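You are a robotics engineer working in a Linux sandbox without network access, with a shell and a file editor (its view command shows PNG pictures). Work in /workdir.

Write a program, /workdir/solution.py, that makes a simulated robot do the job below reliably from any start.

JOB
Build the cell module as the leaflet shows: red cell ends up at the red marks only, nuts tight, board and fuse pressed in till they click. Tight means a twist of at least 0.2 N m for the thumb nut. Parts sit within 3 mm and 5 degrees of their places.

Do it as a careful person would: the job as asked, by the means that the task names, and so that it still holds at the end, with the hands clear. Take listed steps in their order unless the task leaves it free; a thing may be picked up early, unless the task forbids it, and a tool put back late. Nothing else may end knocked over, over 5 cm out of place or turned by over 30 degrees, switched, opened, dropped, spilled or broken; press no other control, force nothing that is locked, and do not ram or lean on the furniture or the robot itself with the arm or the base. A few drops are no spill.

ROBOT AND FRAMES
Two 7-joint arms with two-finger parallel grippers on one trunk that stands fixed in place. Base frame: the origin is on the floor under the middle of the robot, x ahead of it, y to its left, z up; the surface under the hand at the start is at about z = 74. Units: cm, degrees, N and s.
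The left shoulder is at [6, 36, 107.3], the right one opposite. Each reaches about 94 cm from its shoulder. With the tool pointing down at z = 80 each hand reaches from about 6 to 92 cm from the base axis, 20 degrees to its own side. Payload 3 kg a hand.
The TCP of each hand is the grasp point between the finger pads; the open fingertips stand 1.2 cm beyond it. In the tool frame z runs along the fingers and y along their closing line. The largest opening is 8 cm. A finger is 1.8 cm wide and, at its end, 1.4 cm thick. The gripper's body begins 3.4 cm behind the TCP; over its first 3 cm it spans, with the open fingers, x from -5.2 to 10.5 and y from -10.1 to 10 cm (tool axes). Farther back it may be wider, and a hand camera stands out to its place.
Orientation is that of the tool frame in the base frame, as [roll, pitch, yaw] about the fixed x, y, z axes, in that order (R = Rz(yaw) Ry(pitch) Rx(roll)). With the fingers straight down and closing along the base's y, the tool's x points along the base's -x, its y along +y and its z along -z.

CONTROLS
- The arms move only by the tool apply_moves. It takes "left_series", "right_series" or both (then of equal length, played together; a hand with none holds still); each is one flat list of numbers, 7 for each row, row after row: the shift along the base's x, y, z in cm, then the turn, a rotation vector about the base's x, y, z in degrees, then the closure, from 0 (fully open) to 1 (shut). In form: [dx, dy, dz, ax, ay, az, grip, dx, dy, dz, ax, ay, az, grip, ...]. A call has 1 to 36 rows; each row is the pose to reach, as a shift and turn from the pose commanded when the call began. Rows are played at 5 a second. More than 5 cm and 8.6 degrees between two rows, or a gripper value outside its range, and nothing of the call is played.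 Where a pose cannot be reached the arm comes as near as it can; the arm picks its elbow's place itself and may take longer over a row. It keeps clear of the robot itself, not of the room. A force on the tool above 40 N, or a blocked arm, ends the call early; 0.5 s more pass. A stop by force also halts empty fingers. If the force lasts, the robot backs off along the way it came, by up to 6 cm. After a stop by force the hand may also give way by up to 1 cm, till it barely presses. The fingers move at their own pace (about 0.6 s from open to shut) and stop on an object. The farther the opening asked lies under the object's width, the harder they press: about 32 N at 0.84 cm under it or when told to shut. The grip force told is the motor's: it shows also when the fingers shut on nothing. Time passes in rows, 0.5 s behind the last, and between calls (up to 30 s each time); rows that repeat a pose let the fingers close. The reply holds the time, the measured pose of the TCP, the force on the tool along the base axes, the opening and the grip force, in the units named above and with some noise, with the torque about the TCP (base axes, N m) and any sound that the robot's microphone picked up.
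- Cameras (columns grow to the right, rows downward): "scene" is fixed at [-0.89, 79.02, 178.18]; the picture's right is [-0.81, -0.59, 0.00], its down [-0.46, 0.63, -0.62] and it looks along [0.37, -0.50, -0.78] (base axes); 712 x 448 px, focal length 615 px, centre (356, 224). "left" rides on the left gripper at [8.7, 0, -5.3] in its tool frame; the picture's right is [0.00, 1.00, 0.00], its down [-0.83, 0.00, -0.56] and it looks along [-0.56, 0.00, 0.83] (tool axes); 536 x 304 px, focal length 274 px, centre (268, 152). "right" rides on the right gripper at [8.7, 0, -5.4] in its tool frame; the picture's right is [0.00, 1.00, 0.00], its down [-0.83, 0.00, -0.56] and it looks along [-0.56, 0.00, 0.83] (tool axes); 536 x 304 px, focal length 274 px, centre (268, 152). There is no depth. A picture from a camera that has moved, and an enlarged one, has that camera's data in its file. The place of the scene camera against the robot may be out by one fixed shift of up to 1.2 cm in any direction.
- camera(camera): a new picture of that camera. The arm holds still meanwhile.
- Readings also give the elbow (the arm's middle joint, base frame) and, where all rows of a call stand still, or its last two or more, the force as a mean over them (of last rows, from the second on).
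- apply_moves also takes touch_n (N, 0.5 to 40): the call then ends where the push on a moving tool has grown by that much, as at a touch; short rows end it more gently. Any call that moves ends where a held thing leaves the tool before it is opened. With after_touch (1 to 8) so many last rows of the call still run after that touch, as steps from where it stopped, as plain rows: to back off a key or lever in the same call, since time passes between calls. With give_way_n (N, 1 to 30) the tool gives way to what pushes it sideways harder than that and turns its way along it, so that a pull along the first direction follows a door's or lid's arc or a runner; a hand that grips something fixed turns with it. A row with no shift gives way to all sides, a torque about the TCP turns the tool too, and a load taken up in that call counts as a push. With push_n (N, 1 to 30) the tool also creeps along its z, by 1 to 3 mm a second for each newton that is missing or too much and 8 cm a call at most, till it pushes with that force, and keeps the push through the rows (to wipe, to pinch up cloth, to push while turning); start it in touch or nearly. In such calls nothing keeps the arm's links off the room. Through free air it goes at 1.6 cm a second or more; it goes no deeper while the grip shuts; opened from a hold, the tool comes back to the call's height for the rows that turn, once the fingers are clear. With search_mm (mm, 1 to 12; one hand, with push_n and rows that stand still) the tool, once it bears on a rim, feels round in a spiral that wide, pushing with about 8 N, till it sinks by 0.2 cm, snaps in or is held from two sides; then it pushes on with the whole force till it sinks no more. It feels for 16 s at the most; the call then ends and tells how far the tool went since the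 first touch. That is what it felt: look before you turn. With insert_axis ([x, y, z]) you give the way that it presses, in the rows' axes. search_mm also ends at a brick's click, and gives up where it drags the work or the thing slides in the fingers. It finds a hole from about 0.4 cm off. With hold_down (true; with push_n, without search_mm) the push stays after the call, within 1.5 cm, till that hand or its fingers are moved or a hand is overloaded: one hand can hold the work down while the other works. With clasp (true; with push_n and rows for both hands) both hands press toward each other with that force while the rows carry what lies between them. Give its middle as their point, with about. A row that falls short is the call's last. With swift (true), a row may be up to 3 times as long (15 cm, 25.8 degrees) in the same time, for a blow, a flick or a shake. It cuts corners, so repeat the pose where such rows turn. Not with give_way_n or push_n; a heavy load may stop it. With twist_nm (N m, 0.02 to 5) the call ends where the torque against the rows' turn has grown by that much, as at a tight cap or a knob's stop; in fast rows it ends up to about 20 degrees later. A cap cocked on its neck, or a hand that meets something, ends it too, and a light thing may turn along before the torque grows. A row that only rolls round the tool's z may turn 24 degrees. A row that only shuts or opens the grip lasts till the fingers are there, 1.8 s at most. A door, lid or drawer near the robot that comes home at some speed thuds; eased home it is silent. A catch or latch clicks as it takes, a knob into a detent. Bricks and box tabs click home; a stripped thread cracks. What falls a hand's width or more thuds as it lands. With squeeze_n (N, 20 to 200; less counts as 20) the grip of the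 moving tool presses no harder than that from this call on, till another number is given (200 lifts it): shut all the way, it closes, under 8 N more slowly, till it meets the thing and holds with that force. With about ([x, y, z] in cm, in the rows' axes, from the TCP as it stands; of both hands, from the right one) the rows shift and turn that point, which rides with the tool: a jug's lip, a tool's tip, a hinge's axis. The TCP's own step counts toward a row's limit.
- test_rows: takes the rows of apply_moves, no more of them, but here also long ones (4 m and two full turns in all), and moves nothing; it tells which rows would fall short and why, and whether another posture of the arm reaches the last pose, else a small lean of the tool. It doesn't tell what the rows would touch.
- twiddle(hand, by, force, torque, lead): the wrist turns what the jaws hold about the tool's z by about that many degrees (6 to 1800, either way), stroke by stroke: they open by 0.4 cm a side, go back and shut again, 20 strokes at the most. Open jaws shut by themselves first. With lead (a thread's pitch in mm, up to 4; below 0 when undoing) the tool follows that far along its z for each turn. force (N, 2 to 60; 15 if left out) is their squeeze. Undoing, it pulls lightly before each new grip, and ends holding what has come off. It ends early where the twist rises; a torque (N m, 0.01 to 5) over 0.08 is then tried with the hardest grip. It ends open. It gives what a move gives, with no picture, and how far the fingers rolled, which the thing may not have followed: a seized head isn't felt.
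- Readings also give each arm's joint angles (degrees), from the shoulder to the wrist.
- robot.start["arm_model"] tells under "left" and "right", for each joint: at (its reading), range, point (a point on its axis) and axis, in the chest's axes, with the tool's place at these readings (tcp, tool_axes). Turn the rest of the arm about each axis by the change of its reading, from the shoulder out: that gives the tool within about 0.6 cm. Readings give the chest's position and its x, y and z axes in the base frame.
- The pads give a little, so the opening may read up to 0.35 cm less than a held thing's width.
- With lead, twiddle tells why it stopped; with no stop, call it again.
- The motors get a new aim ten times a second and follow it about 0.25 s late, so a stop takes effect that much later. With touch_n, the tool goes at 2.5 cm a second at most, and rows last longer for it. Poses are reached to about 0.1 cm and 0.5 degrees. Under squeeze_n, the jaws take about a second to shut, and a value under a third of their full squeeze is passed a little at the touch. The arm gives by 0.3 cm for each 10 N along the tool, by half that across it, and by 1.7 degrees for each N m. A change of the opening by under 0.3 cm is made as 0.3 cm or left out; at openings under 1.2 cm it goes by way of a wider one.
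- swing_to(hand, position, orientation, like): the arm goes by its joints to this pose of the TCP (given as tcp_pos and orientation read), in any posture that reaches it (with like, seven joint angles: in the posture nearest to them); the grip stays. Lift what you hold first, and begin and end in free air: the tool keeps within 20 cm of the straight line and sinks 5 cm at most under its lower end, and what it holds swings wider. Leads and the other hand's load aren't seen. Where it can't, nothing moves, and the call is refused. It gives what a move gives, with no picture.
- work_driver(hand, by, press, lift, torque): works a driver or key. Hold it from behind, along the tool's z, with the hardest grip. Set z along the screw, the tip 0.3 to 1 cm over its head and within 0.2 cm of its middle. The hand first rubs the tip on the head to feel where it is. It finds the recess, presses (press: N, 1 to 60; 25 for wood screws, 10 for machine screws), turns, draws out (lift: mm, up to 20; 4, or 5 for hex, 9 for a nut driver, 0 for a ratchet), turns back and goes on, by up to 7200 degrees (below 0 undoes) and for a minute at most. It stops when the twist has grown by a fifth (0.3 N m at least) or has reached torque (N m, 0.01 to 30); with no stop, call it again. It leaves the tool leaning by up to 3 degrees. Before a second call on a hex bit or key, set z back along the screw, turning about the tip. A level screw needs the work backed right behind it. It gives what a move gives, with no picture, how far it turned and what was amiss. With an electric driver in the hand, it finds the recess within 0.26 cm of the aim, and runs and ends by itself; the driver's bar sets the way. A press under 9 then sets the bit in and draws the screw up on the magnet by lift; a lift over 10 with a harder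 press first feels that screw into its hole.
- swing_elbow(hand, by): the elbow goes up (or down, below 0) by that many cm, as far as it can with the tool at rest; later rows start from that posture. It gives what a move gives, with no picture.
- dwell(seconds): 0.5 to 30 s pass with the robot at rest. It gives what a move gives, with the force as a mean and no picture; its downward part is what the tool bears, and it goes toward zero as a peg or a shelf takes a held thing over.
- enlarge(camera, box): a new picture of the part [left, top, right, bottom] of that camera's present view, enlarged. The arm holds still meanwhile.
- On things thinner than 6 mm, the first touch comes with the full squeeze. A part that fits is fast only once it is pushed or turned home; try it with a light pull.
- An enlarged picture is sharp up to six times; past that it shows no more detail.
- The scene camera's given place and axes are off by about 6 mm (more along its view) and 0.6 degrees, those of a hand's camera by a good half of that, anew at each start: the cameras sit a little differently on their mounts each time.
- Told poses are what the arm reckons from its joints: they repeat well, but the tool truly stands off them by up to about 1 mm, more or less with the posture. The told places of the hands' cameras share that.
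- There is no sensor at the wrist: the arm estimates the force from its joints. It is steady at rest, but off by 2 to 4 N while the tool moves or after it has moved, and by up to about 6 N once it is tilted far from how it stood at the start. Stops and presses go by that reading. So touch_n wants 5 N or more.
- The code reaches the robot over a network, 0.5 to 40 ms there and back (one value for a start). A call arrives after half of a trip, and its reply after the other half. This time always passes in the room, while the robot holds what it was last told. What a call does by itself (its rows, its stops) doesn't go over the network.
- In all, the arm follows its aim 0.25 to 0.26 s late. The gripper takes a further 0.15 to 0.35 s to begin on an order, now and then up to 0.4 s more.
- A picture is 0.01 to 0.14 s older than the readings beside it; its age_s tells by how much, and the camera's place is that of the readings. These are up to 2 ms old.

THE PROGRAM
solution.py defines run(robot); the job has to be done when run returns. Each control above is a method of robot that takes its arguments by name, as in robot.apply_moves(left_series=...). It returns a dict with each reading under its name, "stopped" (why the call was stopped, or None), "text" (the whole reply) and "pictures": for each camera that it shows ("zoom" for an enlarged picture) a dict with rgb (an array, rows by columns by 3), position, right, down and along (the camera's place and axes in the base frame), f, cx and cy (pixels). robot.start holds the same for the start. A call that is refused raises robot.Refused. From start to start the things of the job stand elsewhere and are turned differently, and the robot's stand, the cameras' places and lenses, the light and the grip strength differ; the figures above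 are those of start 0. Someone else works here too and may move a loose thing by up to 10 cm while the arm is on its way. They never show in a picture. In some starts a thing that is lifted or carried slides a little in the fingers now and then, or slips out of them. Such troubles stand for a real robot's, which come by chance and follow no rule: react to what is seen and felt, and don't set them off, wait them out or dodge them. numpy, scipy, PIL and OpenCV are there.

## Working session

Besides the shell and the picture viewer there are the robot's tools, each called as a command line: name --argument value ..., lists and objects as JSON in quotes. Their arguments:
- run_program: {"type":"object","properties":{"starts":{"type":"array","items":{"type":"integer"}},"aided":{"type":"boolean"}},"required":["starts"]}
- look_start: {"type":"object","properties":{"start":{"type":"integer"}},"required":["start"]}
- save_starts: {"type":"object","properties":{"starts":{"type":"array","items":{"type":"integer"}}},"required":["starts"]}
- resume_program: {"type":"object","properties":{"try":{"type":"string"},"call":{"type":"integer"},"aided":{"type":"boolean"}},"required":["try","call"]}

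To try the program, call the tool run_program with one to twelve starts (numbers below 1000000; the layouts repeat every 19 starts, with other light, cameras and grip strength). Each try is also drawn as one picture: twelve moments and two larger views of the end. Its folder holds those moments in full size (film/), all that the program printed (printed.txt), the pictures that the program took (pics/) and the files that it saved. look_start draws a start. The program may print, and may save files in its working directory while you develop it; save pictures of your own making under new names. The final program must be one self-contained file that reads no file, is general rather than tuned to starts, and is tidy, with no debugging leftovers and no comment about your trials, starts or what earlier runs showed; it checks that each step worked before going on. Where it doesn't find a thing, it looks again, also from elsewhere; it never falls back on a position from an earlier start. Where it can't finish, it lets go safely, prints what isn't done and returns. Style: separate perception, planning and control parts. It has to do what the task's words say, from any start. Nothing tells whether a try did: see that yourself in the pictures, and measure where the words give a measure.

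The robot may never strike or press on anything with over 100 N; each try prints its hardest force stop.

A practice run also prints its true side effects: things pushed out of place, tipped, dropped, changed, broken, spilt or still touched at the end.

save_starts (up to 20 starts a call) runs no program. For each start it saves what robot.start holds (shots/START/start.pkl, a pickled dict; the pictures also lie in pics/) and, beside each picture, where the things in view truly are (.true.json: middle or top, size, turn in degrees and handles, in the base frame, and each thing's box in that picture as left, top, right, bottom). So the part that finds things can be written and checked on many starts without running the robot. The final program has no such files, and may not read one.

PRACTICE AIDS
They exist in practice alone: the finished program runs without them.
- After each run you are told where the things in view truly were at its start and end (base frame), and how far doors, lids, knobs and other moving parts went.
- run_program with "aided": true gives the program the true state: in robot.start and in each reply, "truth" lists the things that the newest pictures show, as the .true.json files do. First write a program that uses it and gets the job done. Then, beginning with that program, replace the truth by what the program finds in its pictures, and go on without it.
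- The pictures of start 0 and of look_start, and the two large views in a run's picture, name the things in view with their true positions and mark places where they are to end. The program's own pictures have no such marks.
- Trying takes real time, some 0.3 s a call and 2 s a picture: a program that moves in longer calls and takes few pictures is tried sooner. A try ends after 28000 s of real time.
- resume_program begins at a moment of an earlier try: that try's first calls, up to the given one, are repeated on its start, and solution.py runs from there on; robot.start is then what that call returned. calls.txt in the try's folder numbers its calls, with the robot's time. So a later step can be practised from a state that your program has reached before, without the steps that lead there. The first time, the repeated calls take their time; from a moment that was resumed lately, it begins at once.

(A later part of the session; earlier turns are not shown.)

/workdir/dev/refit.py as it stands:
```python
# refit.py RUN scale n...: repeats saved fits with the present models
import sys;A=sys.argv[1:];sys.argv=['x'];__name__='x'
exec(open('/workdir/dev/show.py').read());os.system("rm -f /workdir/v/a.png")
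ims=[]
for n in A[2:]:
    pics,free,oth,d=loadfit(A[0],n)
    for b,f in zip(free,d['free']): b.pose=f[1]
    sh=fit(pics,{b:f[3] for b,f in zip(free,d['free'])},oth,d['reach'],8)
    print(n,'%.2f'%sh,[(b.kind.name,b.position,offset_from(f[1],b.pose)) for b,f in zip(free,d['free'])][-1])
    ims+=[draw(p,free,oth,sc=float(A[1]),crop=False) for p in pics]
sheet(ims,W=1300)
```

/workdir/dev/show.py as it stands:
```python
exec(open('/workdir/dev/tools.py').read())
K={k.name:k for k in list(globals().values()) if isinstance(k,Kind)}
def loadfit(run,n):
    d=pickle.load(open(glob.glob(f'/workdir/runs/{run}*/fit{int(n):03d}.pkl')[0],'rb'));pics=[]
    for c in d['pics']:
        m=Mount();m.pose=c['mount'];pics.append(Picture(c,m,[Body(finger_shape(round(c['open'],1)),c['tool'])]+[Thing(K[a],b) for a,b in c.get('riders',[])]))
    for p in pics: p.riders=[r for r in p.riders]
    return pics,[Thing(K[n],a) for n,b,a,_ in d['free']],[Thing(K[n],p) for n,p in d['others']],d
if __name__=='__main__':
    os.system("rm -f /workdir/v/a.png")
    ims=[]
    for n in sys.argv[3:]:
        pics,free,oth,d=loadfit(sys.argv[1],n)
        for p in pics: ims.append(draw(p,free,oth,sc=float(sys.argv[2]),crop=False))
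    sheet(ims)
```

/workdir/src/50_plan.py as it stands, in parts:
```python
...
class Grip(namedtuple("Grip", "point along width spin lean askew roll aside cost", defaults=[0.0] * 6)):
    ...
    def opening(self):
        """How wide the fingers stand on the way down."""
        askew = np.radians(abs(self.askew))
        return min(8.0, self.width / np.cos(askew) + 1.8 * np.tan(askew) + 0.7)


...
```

```bash
cd /workdir; cat runs/030_start9/printed.txt | cut -c1-300
```

```text
   call 689 apply_moves STOP stopped in row 4 (right hand): touch | sound None
  seat True 0.38 [-2.3, 1.4, 3.0] [0.01 0.04]
(array([0.01, 0.04, 0.38]), [-2.3, 1.4, 3.0], 3.33, None)
   call 690 apply_moves STOP  | sound snap
push (array([ 0.03, -0.01,  0.24]), [-9.4, -2.6, 22.9], 3.33, 'snap')
er_force: 28.1
right_joint angles: [7.5, 28.3, 18.2, 115.6, -14.5, 38.7, -62.3]
right_elbow: [27.4, -30.59, 131.42]
right joints allow a turn about the tool's z of: [220.0, -170.0]
chest position: [-0.06, 0.0, 107.29]
chest axes: [[1.0, 0.0, 0.0006], [0.0, 1.0, 0.0], [-0.0006, 0.0, 1.0]]
heard: snap
dwell (array([ 0.04, -0.01,  0.24]), [-9.2, -2.5, 22.8], 3.33, None)
still (array([ 0.04, -0.01,  0.24]), [-9.0, -2.5, 22.7], 3.33, None)
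up (array([ 0.04, -0.01,  0.24]), [-8.8, -2.2, 20.7], 3.33, None)
up (array([0.05, 0.  , 0.24]), [-7.5, -1.4, 16.7], 3.33, None)
up (array([0.05, 0.  , 0.24]), [-5.6, -0.4, 12.1], 3.33, None)
up (array([0.05, 0.  , 0.24]), [-3.6, 0.7, 6.5], 3.33, None)
  [1]  inspect 2 0.41 [-0.02  0.05 -0.03 -0.38 -0.51 -0.07]
[('protec', [60.3, -10.4, 84.4], -83.0, 0, [83.7, 85.0]), ('fuse', [78.1, -49.7, 74.4], 82.0, 90, [74.0, 74.9])]
call 705
  [2]  look fuse 2 strange 1.3 share 0.87 [-0.02  0.05 -0.05] [ 78.22 -49.18  74.41] 91
  gripped right 2.83 [0.  0.  1.6] (2, 2.9, 180, 0, 0, 0, 0.0, 0.0) [0.03 0.03 0.02]
  [3]  hold 0.60 [-0.01  0.01 -0.06] [ 0.11  1.46 -0.11]
  put down False -0.007359167900077068
  [4]  look fuse 2 strange 0.0 share 0.91 [-0.    0.09 -0.04] [ 54.   -32.91  74.39] 91
  gripped right 2.83 [0.  0.  1.8] (2, 2.9, 0, 50, 0.0, 0.0, 0.0, 0.0) [ 0.02 -0.   -0.02]
  [5]  place clamp bar 1 0.62 [-0.04  0.07 -0.02 -0.    0.01  0.05]
  [6]  hold 0.98 [ 0.1  -0.   -0.02] [ 0.   -1.52 -0.  ]
call 753 [('protec', [60.3, -10.4, 84.4], -83.0, 0, [83.7, 85.0]), ('fuse', [61.2, -17.9, 86.5], -82.0, 0, [84.9, 88.0])]
   call 757 apply_moves STOP stopped in row 6 (right hand): touch | sound None
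  seat True 0.50 [-0.4, 1.6, 1.4] [ 0.08 -0.03]
(array([ 0.08, -0.03,  0.5 ]), [-0.4, 1.6, 1.4], 2.83, None) [('protec', [60.3, -10.4, 84.4], -83.0, 0, [83.7, 85.0]), ('fuse', [61.3, -17.9, 85.6], -82.0, 1, [84.0, 87.1])]
8 (array([ 0.09, -0.05,  0.49]), [-1.1, 0.4, 7.9], 2.83, None) [('protec', [60.3, -10.4, 84.4], -83.0, 0, [83.7, 85.0]), ('fuse', [61.4, -17.9, 85.6], -82.0, 0, [84.0, 87.1])]
14 (array([ 0.07, -0.08,  0.39]), [-3.0, 0.3, 15.0], 2.83, None) [('protec', [60.3, -10.4, 84.4], -83.0, 0, [83.7, 85.0]), ('fuse', [61.4, -17.9, 85.5], -82.0, 0, [83.9, 87.0])]
   call 764 apply_moves STOP  | sound snap
20 (array([ 0.09, -0.06, -0.01]), [-3.2, 1.2, 20.4], 2.83, 'snap') [('protec', [60.3, -10.4, 84.4], -83.0, 0, [83.7, 85.0]), ('fuse', [61.4, -17.9, 85.0], -82.0, 0, [83.5, 86.6])]
```

```bash
cd /workdir
python3 dev/show.py 030_start9 1.2 1 3 5 6 2
```

```text
(no output)
```

View /workdir/v/a.png

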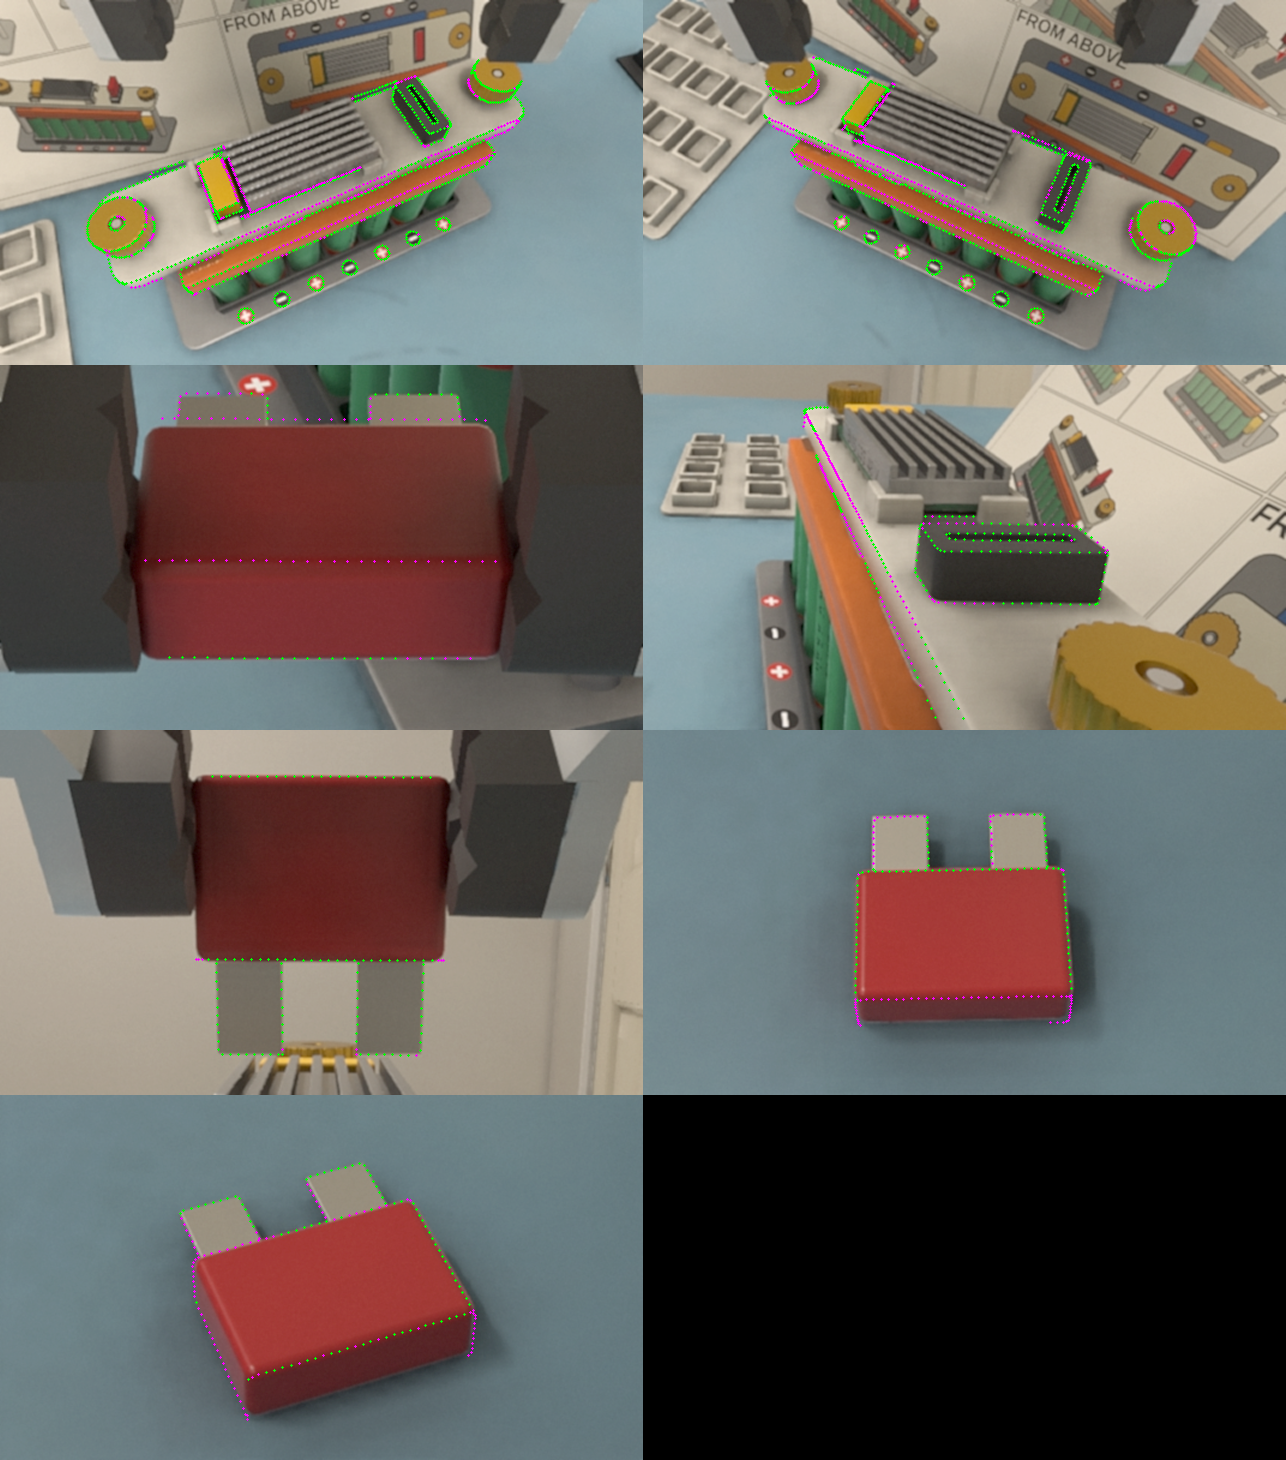

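```bash
cd /workdir; ls; ls src dev; wc -l src/*.py
```

```text
__pycache__
dev
pics
runs
shots
solution.py
src
start0
v
dev:
build.sh
h1.py
h2.py
h3.py
h4.py
h_common.py
lib0.py
lint.py
m1r.pkl
m2.py
m3.py
m_base.py
meas.py
mont.py
refit.py
s1.py
s2.py
scenes.pkl
show.py
t_ba.py
t_base.py
t_cell.py
t_col.py
t_fing.py
t_plan.py
t_ref.py
t_scenes.py
t_survey.py
t_x.py
tools.py

src:
00_head.py
10_shapes.py
12_parts.py
20_vision.py
30_survey.py
40_scene.py
50_plan.py
60_arm.py
70_job.py
   96 src/00_head.py
  134 src/10_shapes.py
  164 src/12_parts.py
  257 src/20_vision.py
  277 src/30_survey.py
  118 src/40_scene.py
  430 src/50_plan.py
  151 src/60_arm.py
  300 src/70_job.py
 1927 total
```

```bash
cd /workdir; cat src/00_head.py src/10_shapes.py src/12_parts.py
```

```text
"""Builds the battery cell module that the leaflet shows.

The file has five parts: geometry, part models, perception, planning and control, and the job.
Lengths are in cm, angles in degrees and forces in N. A pose is a 4 x 4 matrix in the base frame.
"""
import functools
import itertools
from collections import namedtuple

import cv2
import numpy as np
from scipy.linalg import block_diag
from scipy.ndimage import gaussian_filter, maximum_filter
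from scipy.spatial import cKDTree
from scipy.spatial.transform import Rotation

# ======================================================================================
# Geometry
# ======================================================================================

TABLE_Z = 74.0
UP = np.array([0.0, 0.0, 1.0])


def shift(x=0.0, y=0.0, z=0.0):
    pose = np.eye(4)
    pose[:3, 3] = x, y, z
    return pose


def turn(x=0.0, y=0.0, z=0.0):
    """The pose of a rotation vector."""
    pose = np.eye(4)
    pose[:3, :3] = Rotation.from_rotvec([x, y, z], degrees=True).as_matrix()
    return pose


def flat_pose(x, y, yaw, z=TABLE_Z):
    return shift(x, y, z) @ turn(z=yaw)


def inverse(pose):
    result = np.eye(4)
    result[:3, :3] = pose[:3, :3].T
    result[:3, 3] = -pose[:3, :3].T @ pose[:3, 3]
    return result


def apply(pose, points):
    return np.asarray(points, float) @ pose[:3, :3].T + pose[:3, 3]


def rotation_between(start, end):
    """The rotation vector, in base axes, that takes one pose's axes to another's."""
    return Rotation.from_matrix(end[:3, :3] @ start[:3, :3].T).as_rotvec(degrees=True)


def aligning(start, end):
    """The least turn that takes one direction to another."""
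    axis = np.cross(unit(start), unit(end))
    return turn(*unit(axis) * np.degrees(np.arctan2(length(axis), unit(start) @ unit(end))))


def heading(vector):
    return float(np.degrees(np.arctan2(vector[1], vector[0])))


def yaw_of(pose):
    return heading(pose[:3, 0])


def tilt_of(pose):
    return float(np.degrees(np.arccos(np.clip(pose[2, 2], -1, 1))))


def wrap(angle):
    return (angle + 180.0) % 360.0 - 180.0


def length(vector):
    return float(np.linalg.norm(vector))


def unit(vectors):
    return np.asarray(vectors) / np.maximum(np.linalg.norm(vectors, axis=-1, keepdims=True), 1e-9)


def raised(pose, height):
    return shift(z=height) @ pose


def tool_pose(point, yaw=0.0, lean=0.0):
    """A pose of the TCP. At yaw 0 the hand camera is on the robot's side of the fingers;
    a positive lean lifts the camera, so that it looks down more steeply."""
    return shift(*point) @ turn(z=yaw) @ turn(y=lean) @ turn(y=180)


# ======================================================================================
# Part models
# ======================================================================================

# Colour in even light, and how far its log brightness and its hue may stray.
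PAINTS = {
    "table": ((102, 135, 162), 0.55, 0.11), "plate": ((95, 95, 100), 0.45, 0.11),
    "black": ((52, 53, 55), 0.45, 0.12), "wall": ((50, 51, 54), 0.45, 0.14), "hole": ((35, 36, 38), 0.50, 0.20),
    "red": ((172, 52, 52), 0.50, 0.32), "green": ((66, 130, 88), 0.50, 0.19), "pcb": ((35, 80, 52), 0.50, 0.20),
    "silver": ((175, 173, 171), 0.55, 0.14), "steel": ((125, 130, 136), 0.70, 0.14), "fins": ((89, 90, 93), 0.45, 0.11),
    "yellow": ((198, 150, 40), 0.50, 0.32), "brass": ((168, 124, 36), 0.60, 0.32),
    "orange": ((205, 105, 56), 0.40, 0.20), "copper": ((200, 118, 72), 0.50, 0.22), "blue": ((56, 94, 160), 0.40, 0.15),
    "white": ((192, 189, 185), 0.30, 0.10), "tray": ((130, 128, 126), 0.40, 0.10), "rim": ((140, 139, 137), 0.50, 0.10),
    "paper": ((205, 200, 194), 0.45, 0.12), "unknown": ((100, 100, 100), 9.0, 9.0),
}
PAINT_INDEX = {name: index for index, name in enumerate(PAINTS)}
PAINT_RGB = np.array([paint[0] for paint in PAINTS.values()], float)
PAINT_SPREAD = np.array([(brightness, hue, hue) for _, brightness, hue in PAINTS.values()], np.float32)
VAGUE = np.isin(list(PAINTS), ["wall", "steel", "rim", "unknown"])  # only strong hues show an edge beside these
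FILM = 0.004

Prism = namedtuple("Prism", "outline low high paint pose sharp", defaults=[True])


def box(x0, x1, y0, y1, low, high, paint, corner=0.0, pose=None):
    """A block; its upright edges may be rounded."""
    corners = [(x1, y1), (x0, y1), (x0, y0), (x1, y0)]
    outline = corners
    if corner:
        outline = []
        for quarter, (x, y) in enumerate(corners):
            angles = np.radians(90 * quarter + np.linspace(0, 90, 4))
            middle = np.array([x, y]) - corner * np.sign([np.cos(angles[1]), np.sin(angles[1])])
            outline += list(middle + corner * np.column_stack([np.cos(angles), np.sin(angles)]))
    return Prism(np.array(outline, float), low, high, paint, np.eye(4) if pose is None else pose)


def disc(x, y, radius, low, high, paint):
    sides = 24 if radius > 0.8 else 16
    angles = np.arange(sides) * 2 * np.pi / sides
    radius = radius * 3 / (1 + 2 * np.cos(np.pi / sides))
    return Prism(np.column_stack([x + radius * np.cos(angles), y + radius * np.sin(angles)]), low, high, paint, np.eye(4))


def blunt(*prisms):
    """Prisms that hide what lies behind them, but whose own edges are too faint to fit to."""
    return [prism._replace(sharp=False) for prism in prisms]


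def strung(start, end, spacing):
    count = max(1, round(length(end - start) / spacing))
    return start + (end - start) * (np.arange(count)[:, None] + 0.5) / count


class Shape:
    """A rigid union of convex prisms, with points sampled along its edges."""

    def __init__(self, prisms, spacing=0.25):
        self.prisms = prisms
        self.paint = np.array([PAINT_INDEX[prism.paint] for prism in prisms])
        self.solid = np.array([prism.high - prism.low > 0.05 for prism in prisms])
        most = max(len(prism.outline) for prism in prisms) + 2
        self.normals = np.zeros((len(prisms), most, 3))
        self.offsets = np.full((len(prisms), most), 1e6)
        corners, edges, wire = [], [], []
        for index, prism in enumerate(prisms):
            count = len(prism.outline)
            low, high = (apply(prism.pose, np.column_stack([prism.outline, np.full(count, z)]))
                         for z in (prism.low, prism.high))
            up = prism.pose[:3, 2]
            sides = unit(np.cross(np.roll(low, -1, 0) - low, up))
            self.normals[index, :count + 2] = np.vstack([sides, up, -up])
            self.offsets[index, :count + 2] = np.append((sides * low).sum(1), [up @ high[0], -up @ low[0]])
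            corners.append(np.vstack([low, high]))
            own = [(high[i - 1], high[i], up, sides[i - 1], False) for i in range(count)]
            if self.solid[index]:
                own += [(low[i - 1], low[i], -up, sides[i - 1], False) for i in range(count)]
                own += [(low[i], high[i], sides[i - 1], sides[i], True) for i in range(count)]
                wire += [corners[-1]] + [strung(start, end, 0.7) for start, end, *_ in own]
            if prism.sharp and not VAGUE[self.paint[index]]:
                edges += own
        self.wire = np.vstack(wire)
        self.low, self.high = self.wire.min(0), self.wire.max(0)
        self.bounds = np.array(list(itertools.product(*zip(self.low, self.high))))
        self.radius = np.linalg.norm(self.wire, axis=1).max()
        self.centres = np.array([(c.min(0) + c.max(0)) / 2 for c in corners])
        self.radii = np.array([np.linalg.norm(c - m, axis=1).max() for c, m in zip(corners, self.centres)])
        self.edges = edges
        samples = [(point, unit(end - start), *faces) for start, end, *faces in edges
                   for point in strung(start, end, spacing)]
        if samples:
            self.points, self.tangents, self.face_a, self.face_b, self.upright = map(np.array, zip(*samples))

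    def cast(self, origin, rays):
        """For unit rays from one origin: distance to the first hit, its paint and its normal."""
        depth, paint, normal = np.full(len(rays), np.inf), np.zeros(len(rays), int), np.zeros((len(rays), 3))
        towards = self.centres - origin
        along = rays @ towards.T
        ray, prism = np.nonzero((towards ** 2).sum(1) - along ** 2 < self.radii ** 2)
        if not len(ray):
            return depth, paint, normal
        slope = np.einsum("pkj,pj->pk", self.normals[prism], rays[ray])
        reach = (self.offsets - self.normals @ origin)[prism] / np.where(np.abs(slope) < 1e-9, 1e-9, slope)
        entries = np.where(slope <= -1e-9, reach, -np.inf)
        enter, leave = entries.max(1), np.where(slope > -1e-9, reach, np.inf).min(1)
        hits = np.nonzero((enter < leave) & (enter > 0))[0]
        hits = hits[np.argsort(-enter[hits])]
        depth[ray[hits]] = enter[hits]
        paint[ray[hits]] = self.paint[prism[hits]]
        normal[ray[hits]] = self.normals[prism[hits], entries[hits].argmax(1)]
        return depth, paint, normal

    def skin(self):
        """Some hundred points spread evenly over the outside, with their paints and normals."""
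        random, found = np.random.default_rng(0), []
        middle, size = (self.low + self.high) / 2, length(self.high - self.low) / 2
        for eye in middle + 20 * size * unit(random.normal(size=(100, 3))):
            rays = unit(middle + random.uniform(-size, size, (100, 3)) - eye)
            depth, paint, normal = self.cast(eye, rays)
            hit = np.isfinite(depth)
            found.append((eye + depth[hit, None] * rays[hit], paint[hit], normal[hit]))
        points, paints, normals = (np.concatenate(column) for column in zip(*found))
        chosen = random.permutation(len(points))[:240]
        return points[chosen], paints[chosen], normals[chosen]

    def clearance(self, points, most):
        """A lower bound of the nearest point's distance from the shape, up to most; negative inside it."""
        points = points[((points > self.low - most) & (points < self.high + most)).all(1)]
        near = np.linalg.norm(points[:, None] - self.centres, axis=2) < self.radii + most
        point, prism = np.nonzero(near & self.solid)
        heights = np.einsum("pkj,pj->pk", self.normals[prism], points[point]) - self.offsets[prism]
        return heights.max(1).min(initial=most)


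PITCH, ROW_Y, POCKET_FLOOR, POCKET_RIM = 2.48, 1.955, 0.6, 2.0
STUD_X, BAR_Z, STUD_TOP, THREAD_LENGTH = 10.22, 8.52, 10.8, 0.64
CELL_LENGTH, CELL_RADIUS, CELL_FOOT = 7.0, 1.05, 0.73
STRIP_HEIGHT, STRIP_WIDTH = 1.38, 2.72
BAR_HEIGHT, BAR_WIDTH, BOARD_X, PAD_TOP, HOLDER_X, HOLDER_TOP = 0.9, 4.82, -2.03, 1.13, 5.59, 2.1
NUT_HEIGHT, NUT_RADIUS, BOARD_HEIGHT, BOARD_WIDTH = 1.4, 1.27, 1.3, 3.4
FUSE_WIDTH, FUSE_HEIGHT, FUSE_THICKNESS, BLADE_LENGTH = 2.9, 2.0, 0.9, 1.1
TRAY_FLOOR, STAND_TOP = 0.4, 1.56

Pocket = namedtuple("Pocket", "x y red_up")
POCKETS = [Pocket((place - 3) * PITCH, y, place % 2 == 0)
           for y, count in ((-ROW_Y, 7), (ROW_Y, 6)) for place in range(count)]


def base_prisms():
    """x runs toward the end with the yellow key, and the key is on the short row's side."""
    prisms = [*blunt(box(-11.6, 11.6, -4.58, 4.58, 0.0, POCKET_FLOOR, "plate", corner=1.0)),
              box(6.48, 8.52, 0.94, 2.98, POCKET_FLOOR, 2.04, "yellow", corner=0.12)]
    inner, outer = 1.14, 1.36
    for x, y, red_up in POCKETS:
        prisms += [disc(x, y, 0.65, CELL_FOOT - FILM, CELL_FOOT, "plate"),
                   disc(x, np.sign(y) * 3.95, 0.5, 0.68, 0.68 + FILM, "red" if red_up else "black"),
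                   box(x + inner, x + outer, y - inner, y + inner, POCKET_FLOOR, POCKET_RIM, "wall")]
        prisms += blunt(disc(x, y, 1.03, 0.68, 0.68 + FILM, "red" if red_up else "wall"))
    for y, last in ((-ROW_Y, 3 * PITCH), (ROW_Y, 2 * PITCH)):
        first = -3 * PITCH
        prisms += [box(first - outer, last + outer, y - outer, y - inner, POCKET_FLOOR, POCKET_RIM, "wall"),
                   box(first - outer, last + outer, y + inner, y + outer, POCKET_FLOOR, POCKET_RIM, "wall"),
                   box(first - outer, first - inner, y - inner, y + inner, POCKET_FLOOR, POCKET_RIM, "wall")]
    for x in (-STUD_X, STUD_X):
        prisms += [disc(x, 0, 0.53, POCKET_FLOOR, BAR_Z, "steel"), disc(x, 0, 0.32, BAR_Z, STUD_TOP, "steel")]
    return prisms


def cell_prisms():
    """The origin is the cell's middle, and z points to its red end."""
    return [disc(0, 0, CELL_RADIUS, -3.46, 2.29, "green"), disc(0, 0, CELL_RADIUS, 2.29, 3.43, "red"),
            disc(0, 0, 0.81, -3.5, -3.44, "silver"), *blunt(disc(0, 0, 0.5, 3.43, 3.5, "silver"))]


def strip_prisms(half, first_link, paint):
    prisms = [box(-half, half, -STRIP_WIDTH / 2, STRIP_WIDTH / 2, 0.0, STRIP_HEIGHT - 0.04, paint, corner=0.1)]
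    for x in first_link + 2 * PITCH * np.arange(3):
        prisms.append(box(x - 1.78, x + 1.78, -0.54, 0.54, STRIP_HEIGHT - 0.04, STRIP_HEIGHT, "silver", corner=0.53))
    return prisms


def long_strip_prisms():
    """x points away from the end with the copper square."""
    square = box(-8.3, -6.6, -0.85, 0.85, STRIP_HEIGHT - 0.04, STRIP_HEIGHT, "copper")
    return strip_prisms(8.8, -1.5 * PITCH, "orange") + blunt(square)


def bar_prisms():
    """x points to the end with the fuse holder."""
    top = BAR_HEIGHT
    prisms = [box(-11.35, 11.35, -BAR_WIDTH / 2, BAR_WIDTH / 2, 0.0, top, "white", corner=0.8),
              box(-5.94, -4.97, -1.39, 1.39, top, PAD_TOP, "black"), box(0.9, 1.87, -1.39, 1.39, top, PAD_TOP, "black"),
              box(-4.97, -3.89, -1.15, 1.15, top, top + FILM, "yellow"),
              box(HOLDER_X - 0.67, HOLDER_X + 0.67, -1.78, 1.78, top, HOLDER_TOP, "black", corner=0.15),
              box(HOLDER_X - 0.16, HOLDER_X + 0.16, -1.35, 1.35, HOLDER_TOP, HOLDER_TOP + FILM, "hole")]
    prisms += [disc(x, 0, 0.35, top, top + FILM, "hole") for x in (-STUD_X, STUD_X)]
    for along, across in itertools.product((-1, 1), repeat=2):
        for (x0, x1), (y0, y1) in (((4.26, 4.56), (0.8, 2.05)), ((3.2, 4.26), (1.75, 2.05))):
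            prisms += blunt(box(*sorted(BOARD_X + along * np.array([x0, x1])), *sorted([across * y0, across * y1]),
                                top, 1.74, "white"))
    return prisms


def board_prisms():
    """x points away from the yellow connector."""
    half = BOARD_WIDTH / 2
    return [box(-4.19, 4.19, -half, half, 0.0, 0.19, "pcb"), box(-2.58, 4.19, -half, half, 0.19, BOARD_HEIGHT, "fins"),
            box(-4.01, -2.89, -1.39, 1.39, 0.19, 1.07, "yellow", corner=0.08)]


def fuse_prisms():
    """The origin is where the blades leave the body; they point along -z."""
    return [box(-1.44, 1.44, -0.43, 0.43, 0.03, FUSE_HEIGHT - 0.03, "red", corner=0.1),
            box(0.46, 1.24, -0.04, 0.04, -BLADE_LENGTH, 0.03, "silver"),
            box(-1.24, -0.46, -0.04, 0.04, -BLADE_LENGTH, 0.03, "silver")]


def stand_prisms():
    """The slot for the fuse runs along x."""
    return [box(-2.49, 2.49, -1.97, 1.97, 0.0, 0.35, "black"),
            box(-1.97, 1.97, 0.21, 0.88, 0.35, STAND_TOP, "black"), box(-1.97, 1.97, -0.88, -0.21, 0.35, STAND_TOP, "black")]


def nut_prisms():
    return [disc(0, 0, NUT_RADIUS, 0.46, NUT_HEIGHT, "brass"), disc(0, 0, 0.33, NUT_HEIGHT, NUT_HEIGHT + FILM, "hole"),
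            *blunt(disc(0, 0, 0.7, 0.0, 0.46, "brass"))]


def tray_prisms():
    prisms = [box(-9.74, 9.74, -8.23, 8.23, 0.0, TRAY_FLOOR, "tray", corner=0.6)]
    for x, y in itertools.product(np.arange(-7.5, 8, 5), np.arange(-6, 7, 4)):
        prisms += [box(x + a, x + b, y + c, y + d, TRAY_FLOOR, 1.5, "rim") for a, b, c, d in
                   ((-1.45, 1.45, -1.45, -1.15), (-1.45, 1.45, 1.15, 1.45), (-1.45, -1.15, -1.15, 1.15), (1.15, 1.45, -1.15, 1.15))]
    return prisms


def leaflet_prisms():
    """The origin is the middle of its foot. It leans back toward x, and the space under it counts as filled."""
    return [box(0.0, 0.3, -21.1, 21.1, 0.15, 31.5, "paper", pose=turn(y=29.5)),
            Prism(np.array([(0.3, 0.0), (16.0, 0.0), (16.0, 27.4)]), -21.0, 21.0, "unknown", turn(x=90))]


class Kind:
    """A sort of thing: its shape, how many there are, and the turns in which it can rest.

    symmetry is the smallest turn about its own z that leaves it the same; 0 stands for any turn.
    """

    def __init__(self, name, prisms, count=1, symmetry=360, rests=(np.eye(4),), spacing=0.2):
        self.name, self.count, self.symmetry = name, count, symmetry
        self.shape = Shape(prisms, spacing)
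        self.rests = [raised(rest, -apply(rest, self.shape.wire)[:, 2].min()) for rest in rests]


LEAFLET = Kind("leaflet", leaflet_prisms(), spacing=0.5)
BASE = Kind("base", base_prisms(), spacing=0.25)
TRAY = Kind("tray", tray_prisms(), symmetry=180, spacing=0.4)
BAR = Kind("clamp bar", bar_prisms())
LONG_STRIP = Kind("long strip", long_strip_prisms())
SHORT_STRIP = Kind("short strip", strip_prisms(7.55, -2 * PITCH, "blue"), symmetry=180)
CELL = Kind("cell", cell_prisms(), count=len(POCKETS), symmetry=0, rests=[np.eye(4), turn(x=180), turn(y=90)])
BOARD = Kind("board", board_prisms(), spacing=0.15)
STAND = Kind("fuse stand", stand_prisms(), symmetry=180, spacing=0.12)
FUSE = Kind("fuse", fuse_prisms(), symmetry=180, rests=[turn(x=90)], spacing=0.1)
NUT = Kind("nut", nut_prisms(), count=2, symmetry=0, spacing=0.12)
PARTS = (BAR, LONG_STRIP, SHORT_STRIP, CELL, BOARD, FUSE, NUT)


def finger_prisms(opening, margin=0.0):
    """The two fingers in the tool frame: each a pad, and a root that flares outward behind it."""
    tip, thick, half = 1.2 + margin, 1.4 + margin, 0.9 + margin
    pad = np.array([(0.0, tip), (0.0, -0.5), (thick, -0.5), (thick, tip)])
    root = np.array([(0.0, -0.5), (0.0, -3.4), (thick + 1.2, -3.4), (thick + 1.2, -2.2), (thick, -0.5)])
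    return [Prism(outline, -half, half, "unknown", turn(z=side) @ shift(x=opening / 2 - margin / 2) @ turn(x=90))
            for side in (90, -90) for outline in (pad, root)]


def pad_prisms():
    """The black pads of the wide open fingers and their white backs, as the hand's own camera sees them."""
    root = np.array([(4.96, -0.39), (5.86, -3.4), (6.6, -3.4), (6.6, -2.2), (5.4, -0.39)])
    prisms = []
    for side in (1, -1):
        inner, pad, back = (box(-1.08, 0.88, *sorted((side * y0, side * y1)), -0.39, 1.03, paint)
                            for y0, y1, paint in ((3.9, 4.4, "black"), (4.4, 4.96, "black"), (4.96, 5.4, "white")))
        prisms += [pad, *blunt(inner, back, Prism(root, -0.9, 0.88, "white", turn(z=90 * side) @ turn(x=90)))]
    return prisms


def hand_prisms(opening, margin):
    """The fingers, and with a margin the palm, its box, the camera on its stalk and the wrist."""
    blocks = [(-2.2, 2.2, 10.1, -8.0, -3.4, 1.2), (-3.2, 3.2, 9.6, -10.5, -6.4, 2.5), (-5.2, -2.2, 1.8, -10.0, -4.55, 0.0),
              (2.2, 7.5, 1.2, -8.5, -5.8, 0.0), (-6.0, 6.0, 6.0, -28.0, -10.5, 5.0)]
    camera = np.array([(9.55, -4.7), (7.5, -6.0), (7.5, -7.8), (10.5, -7.8), (10.5, -6.2)]) + margin * np.array([0.5, 1.0])
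    return finger_prisms(opening) + [Prism(camera, -2.2 - margin, 2.2 + margin, "unknown", turn(x=90))] + [
        box(x0 - margin, x1 + margin, -half - margin, half + margin, low - margin, high + margin, "unknown", corner)
        for x0, x1, half, low, high, corner in blocks]
```

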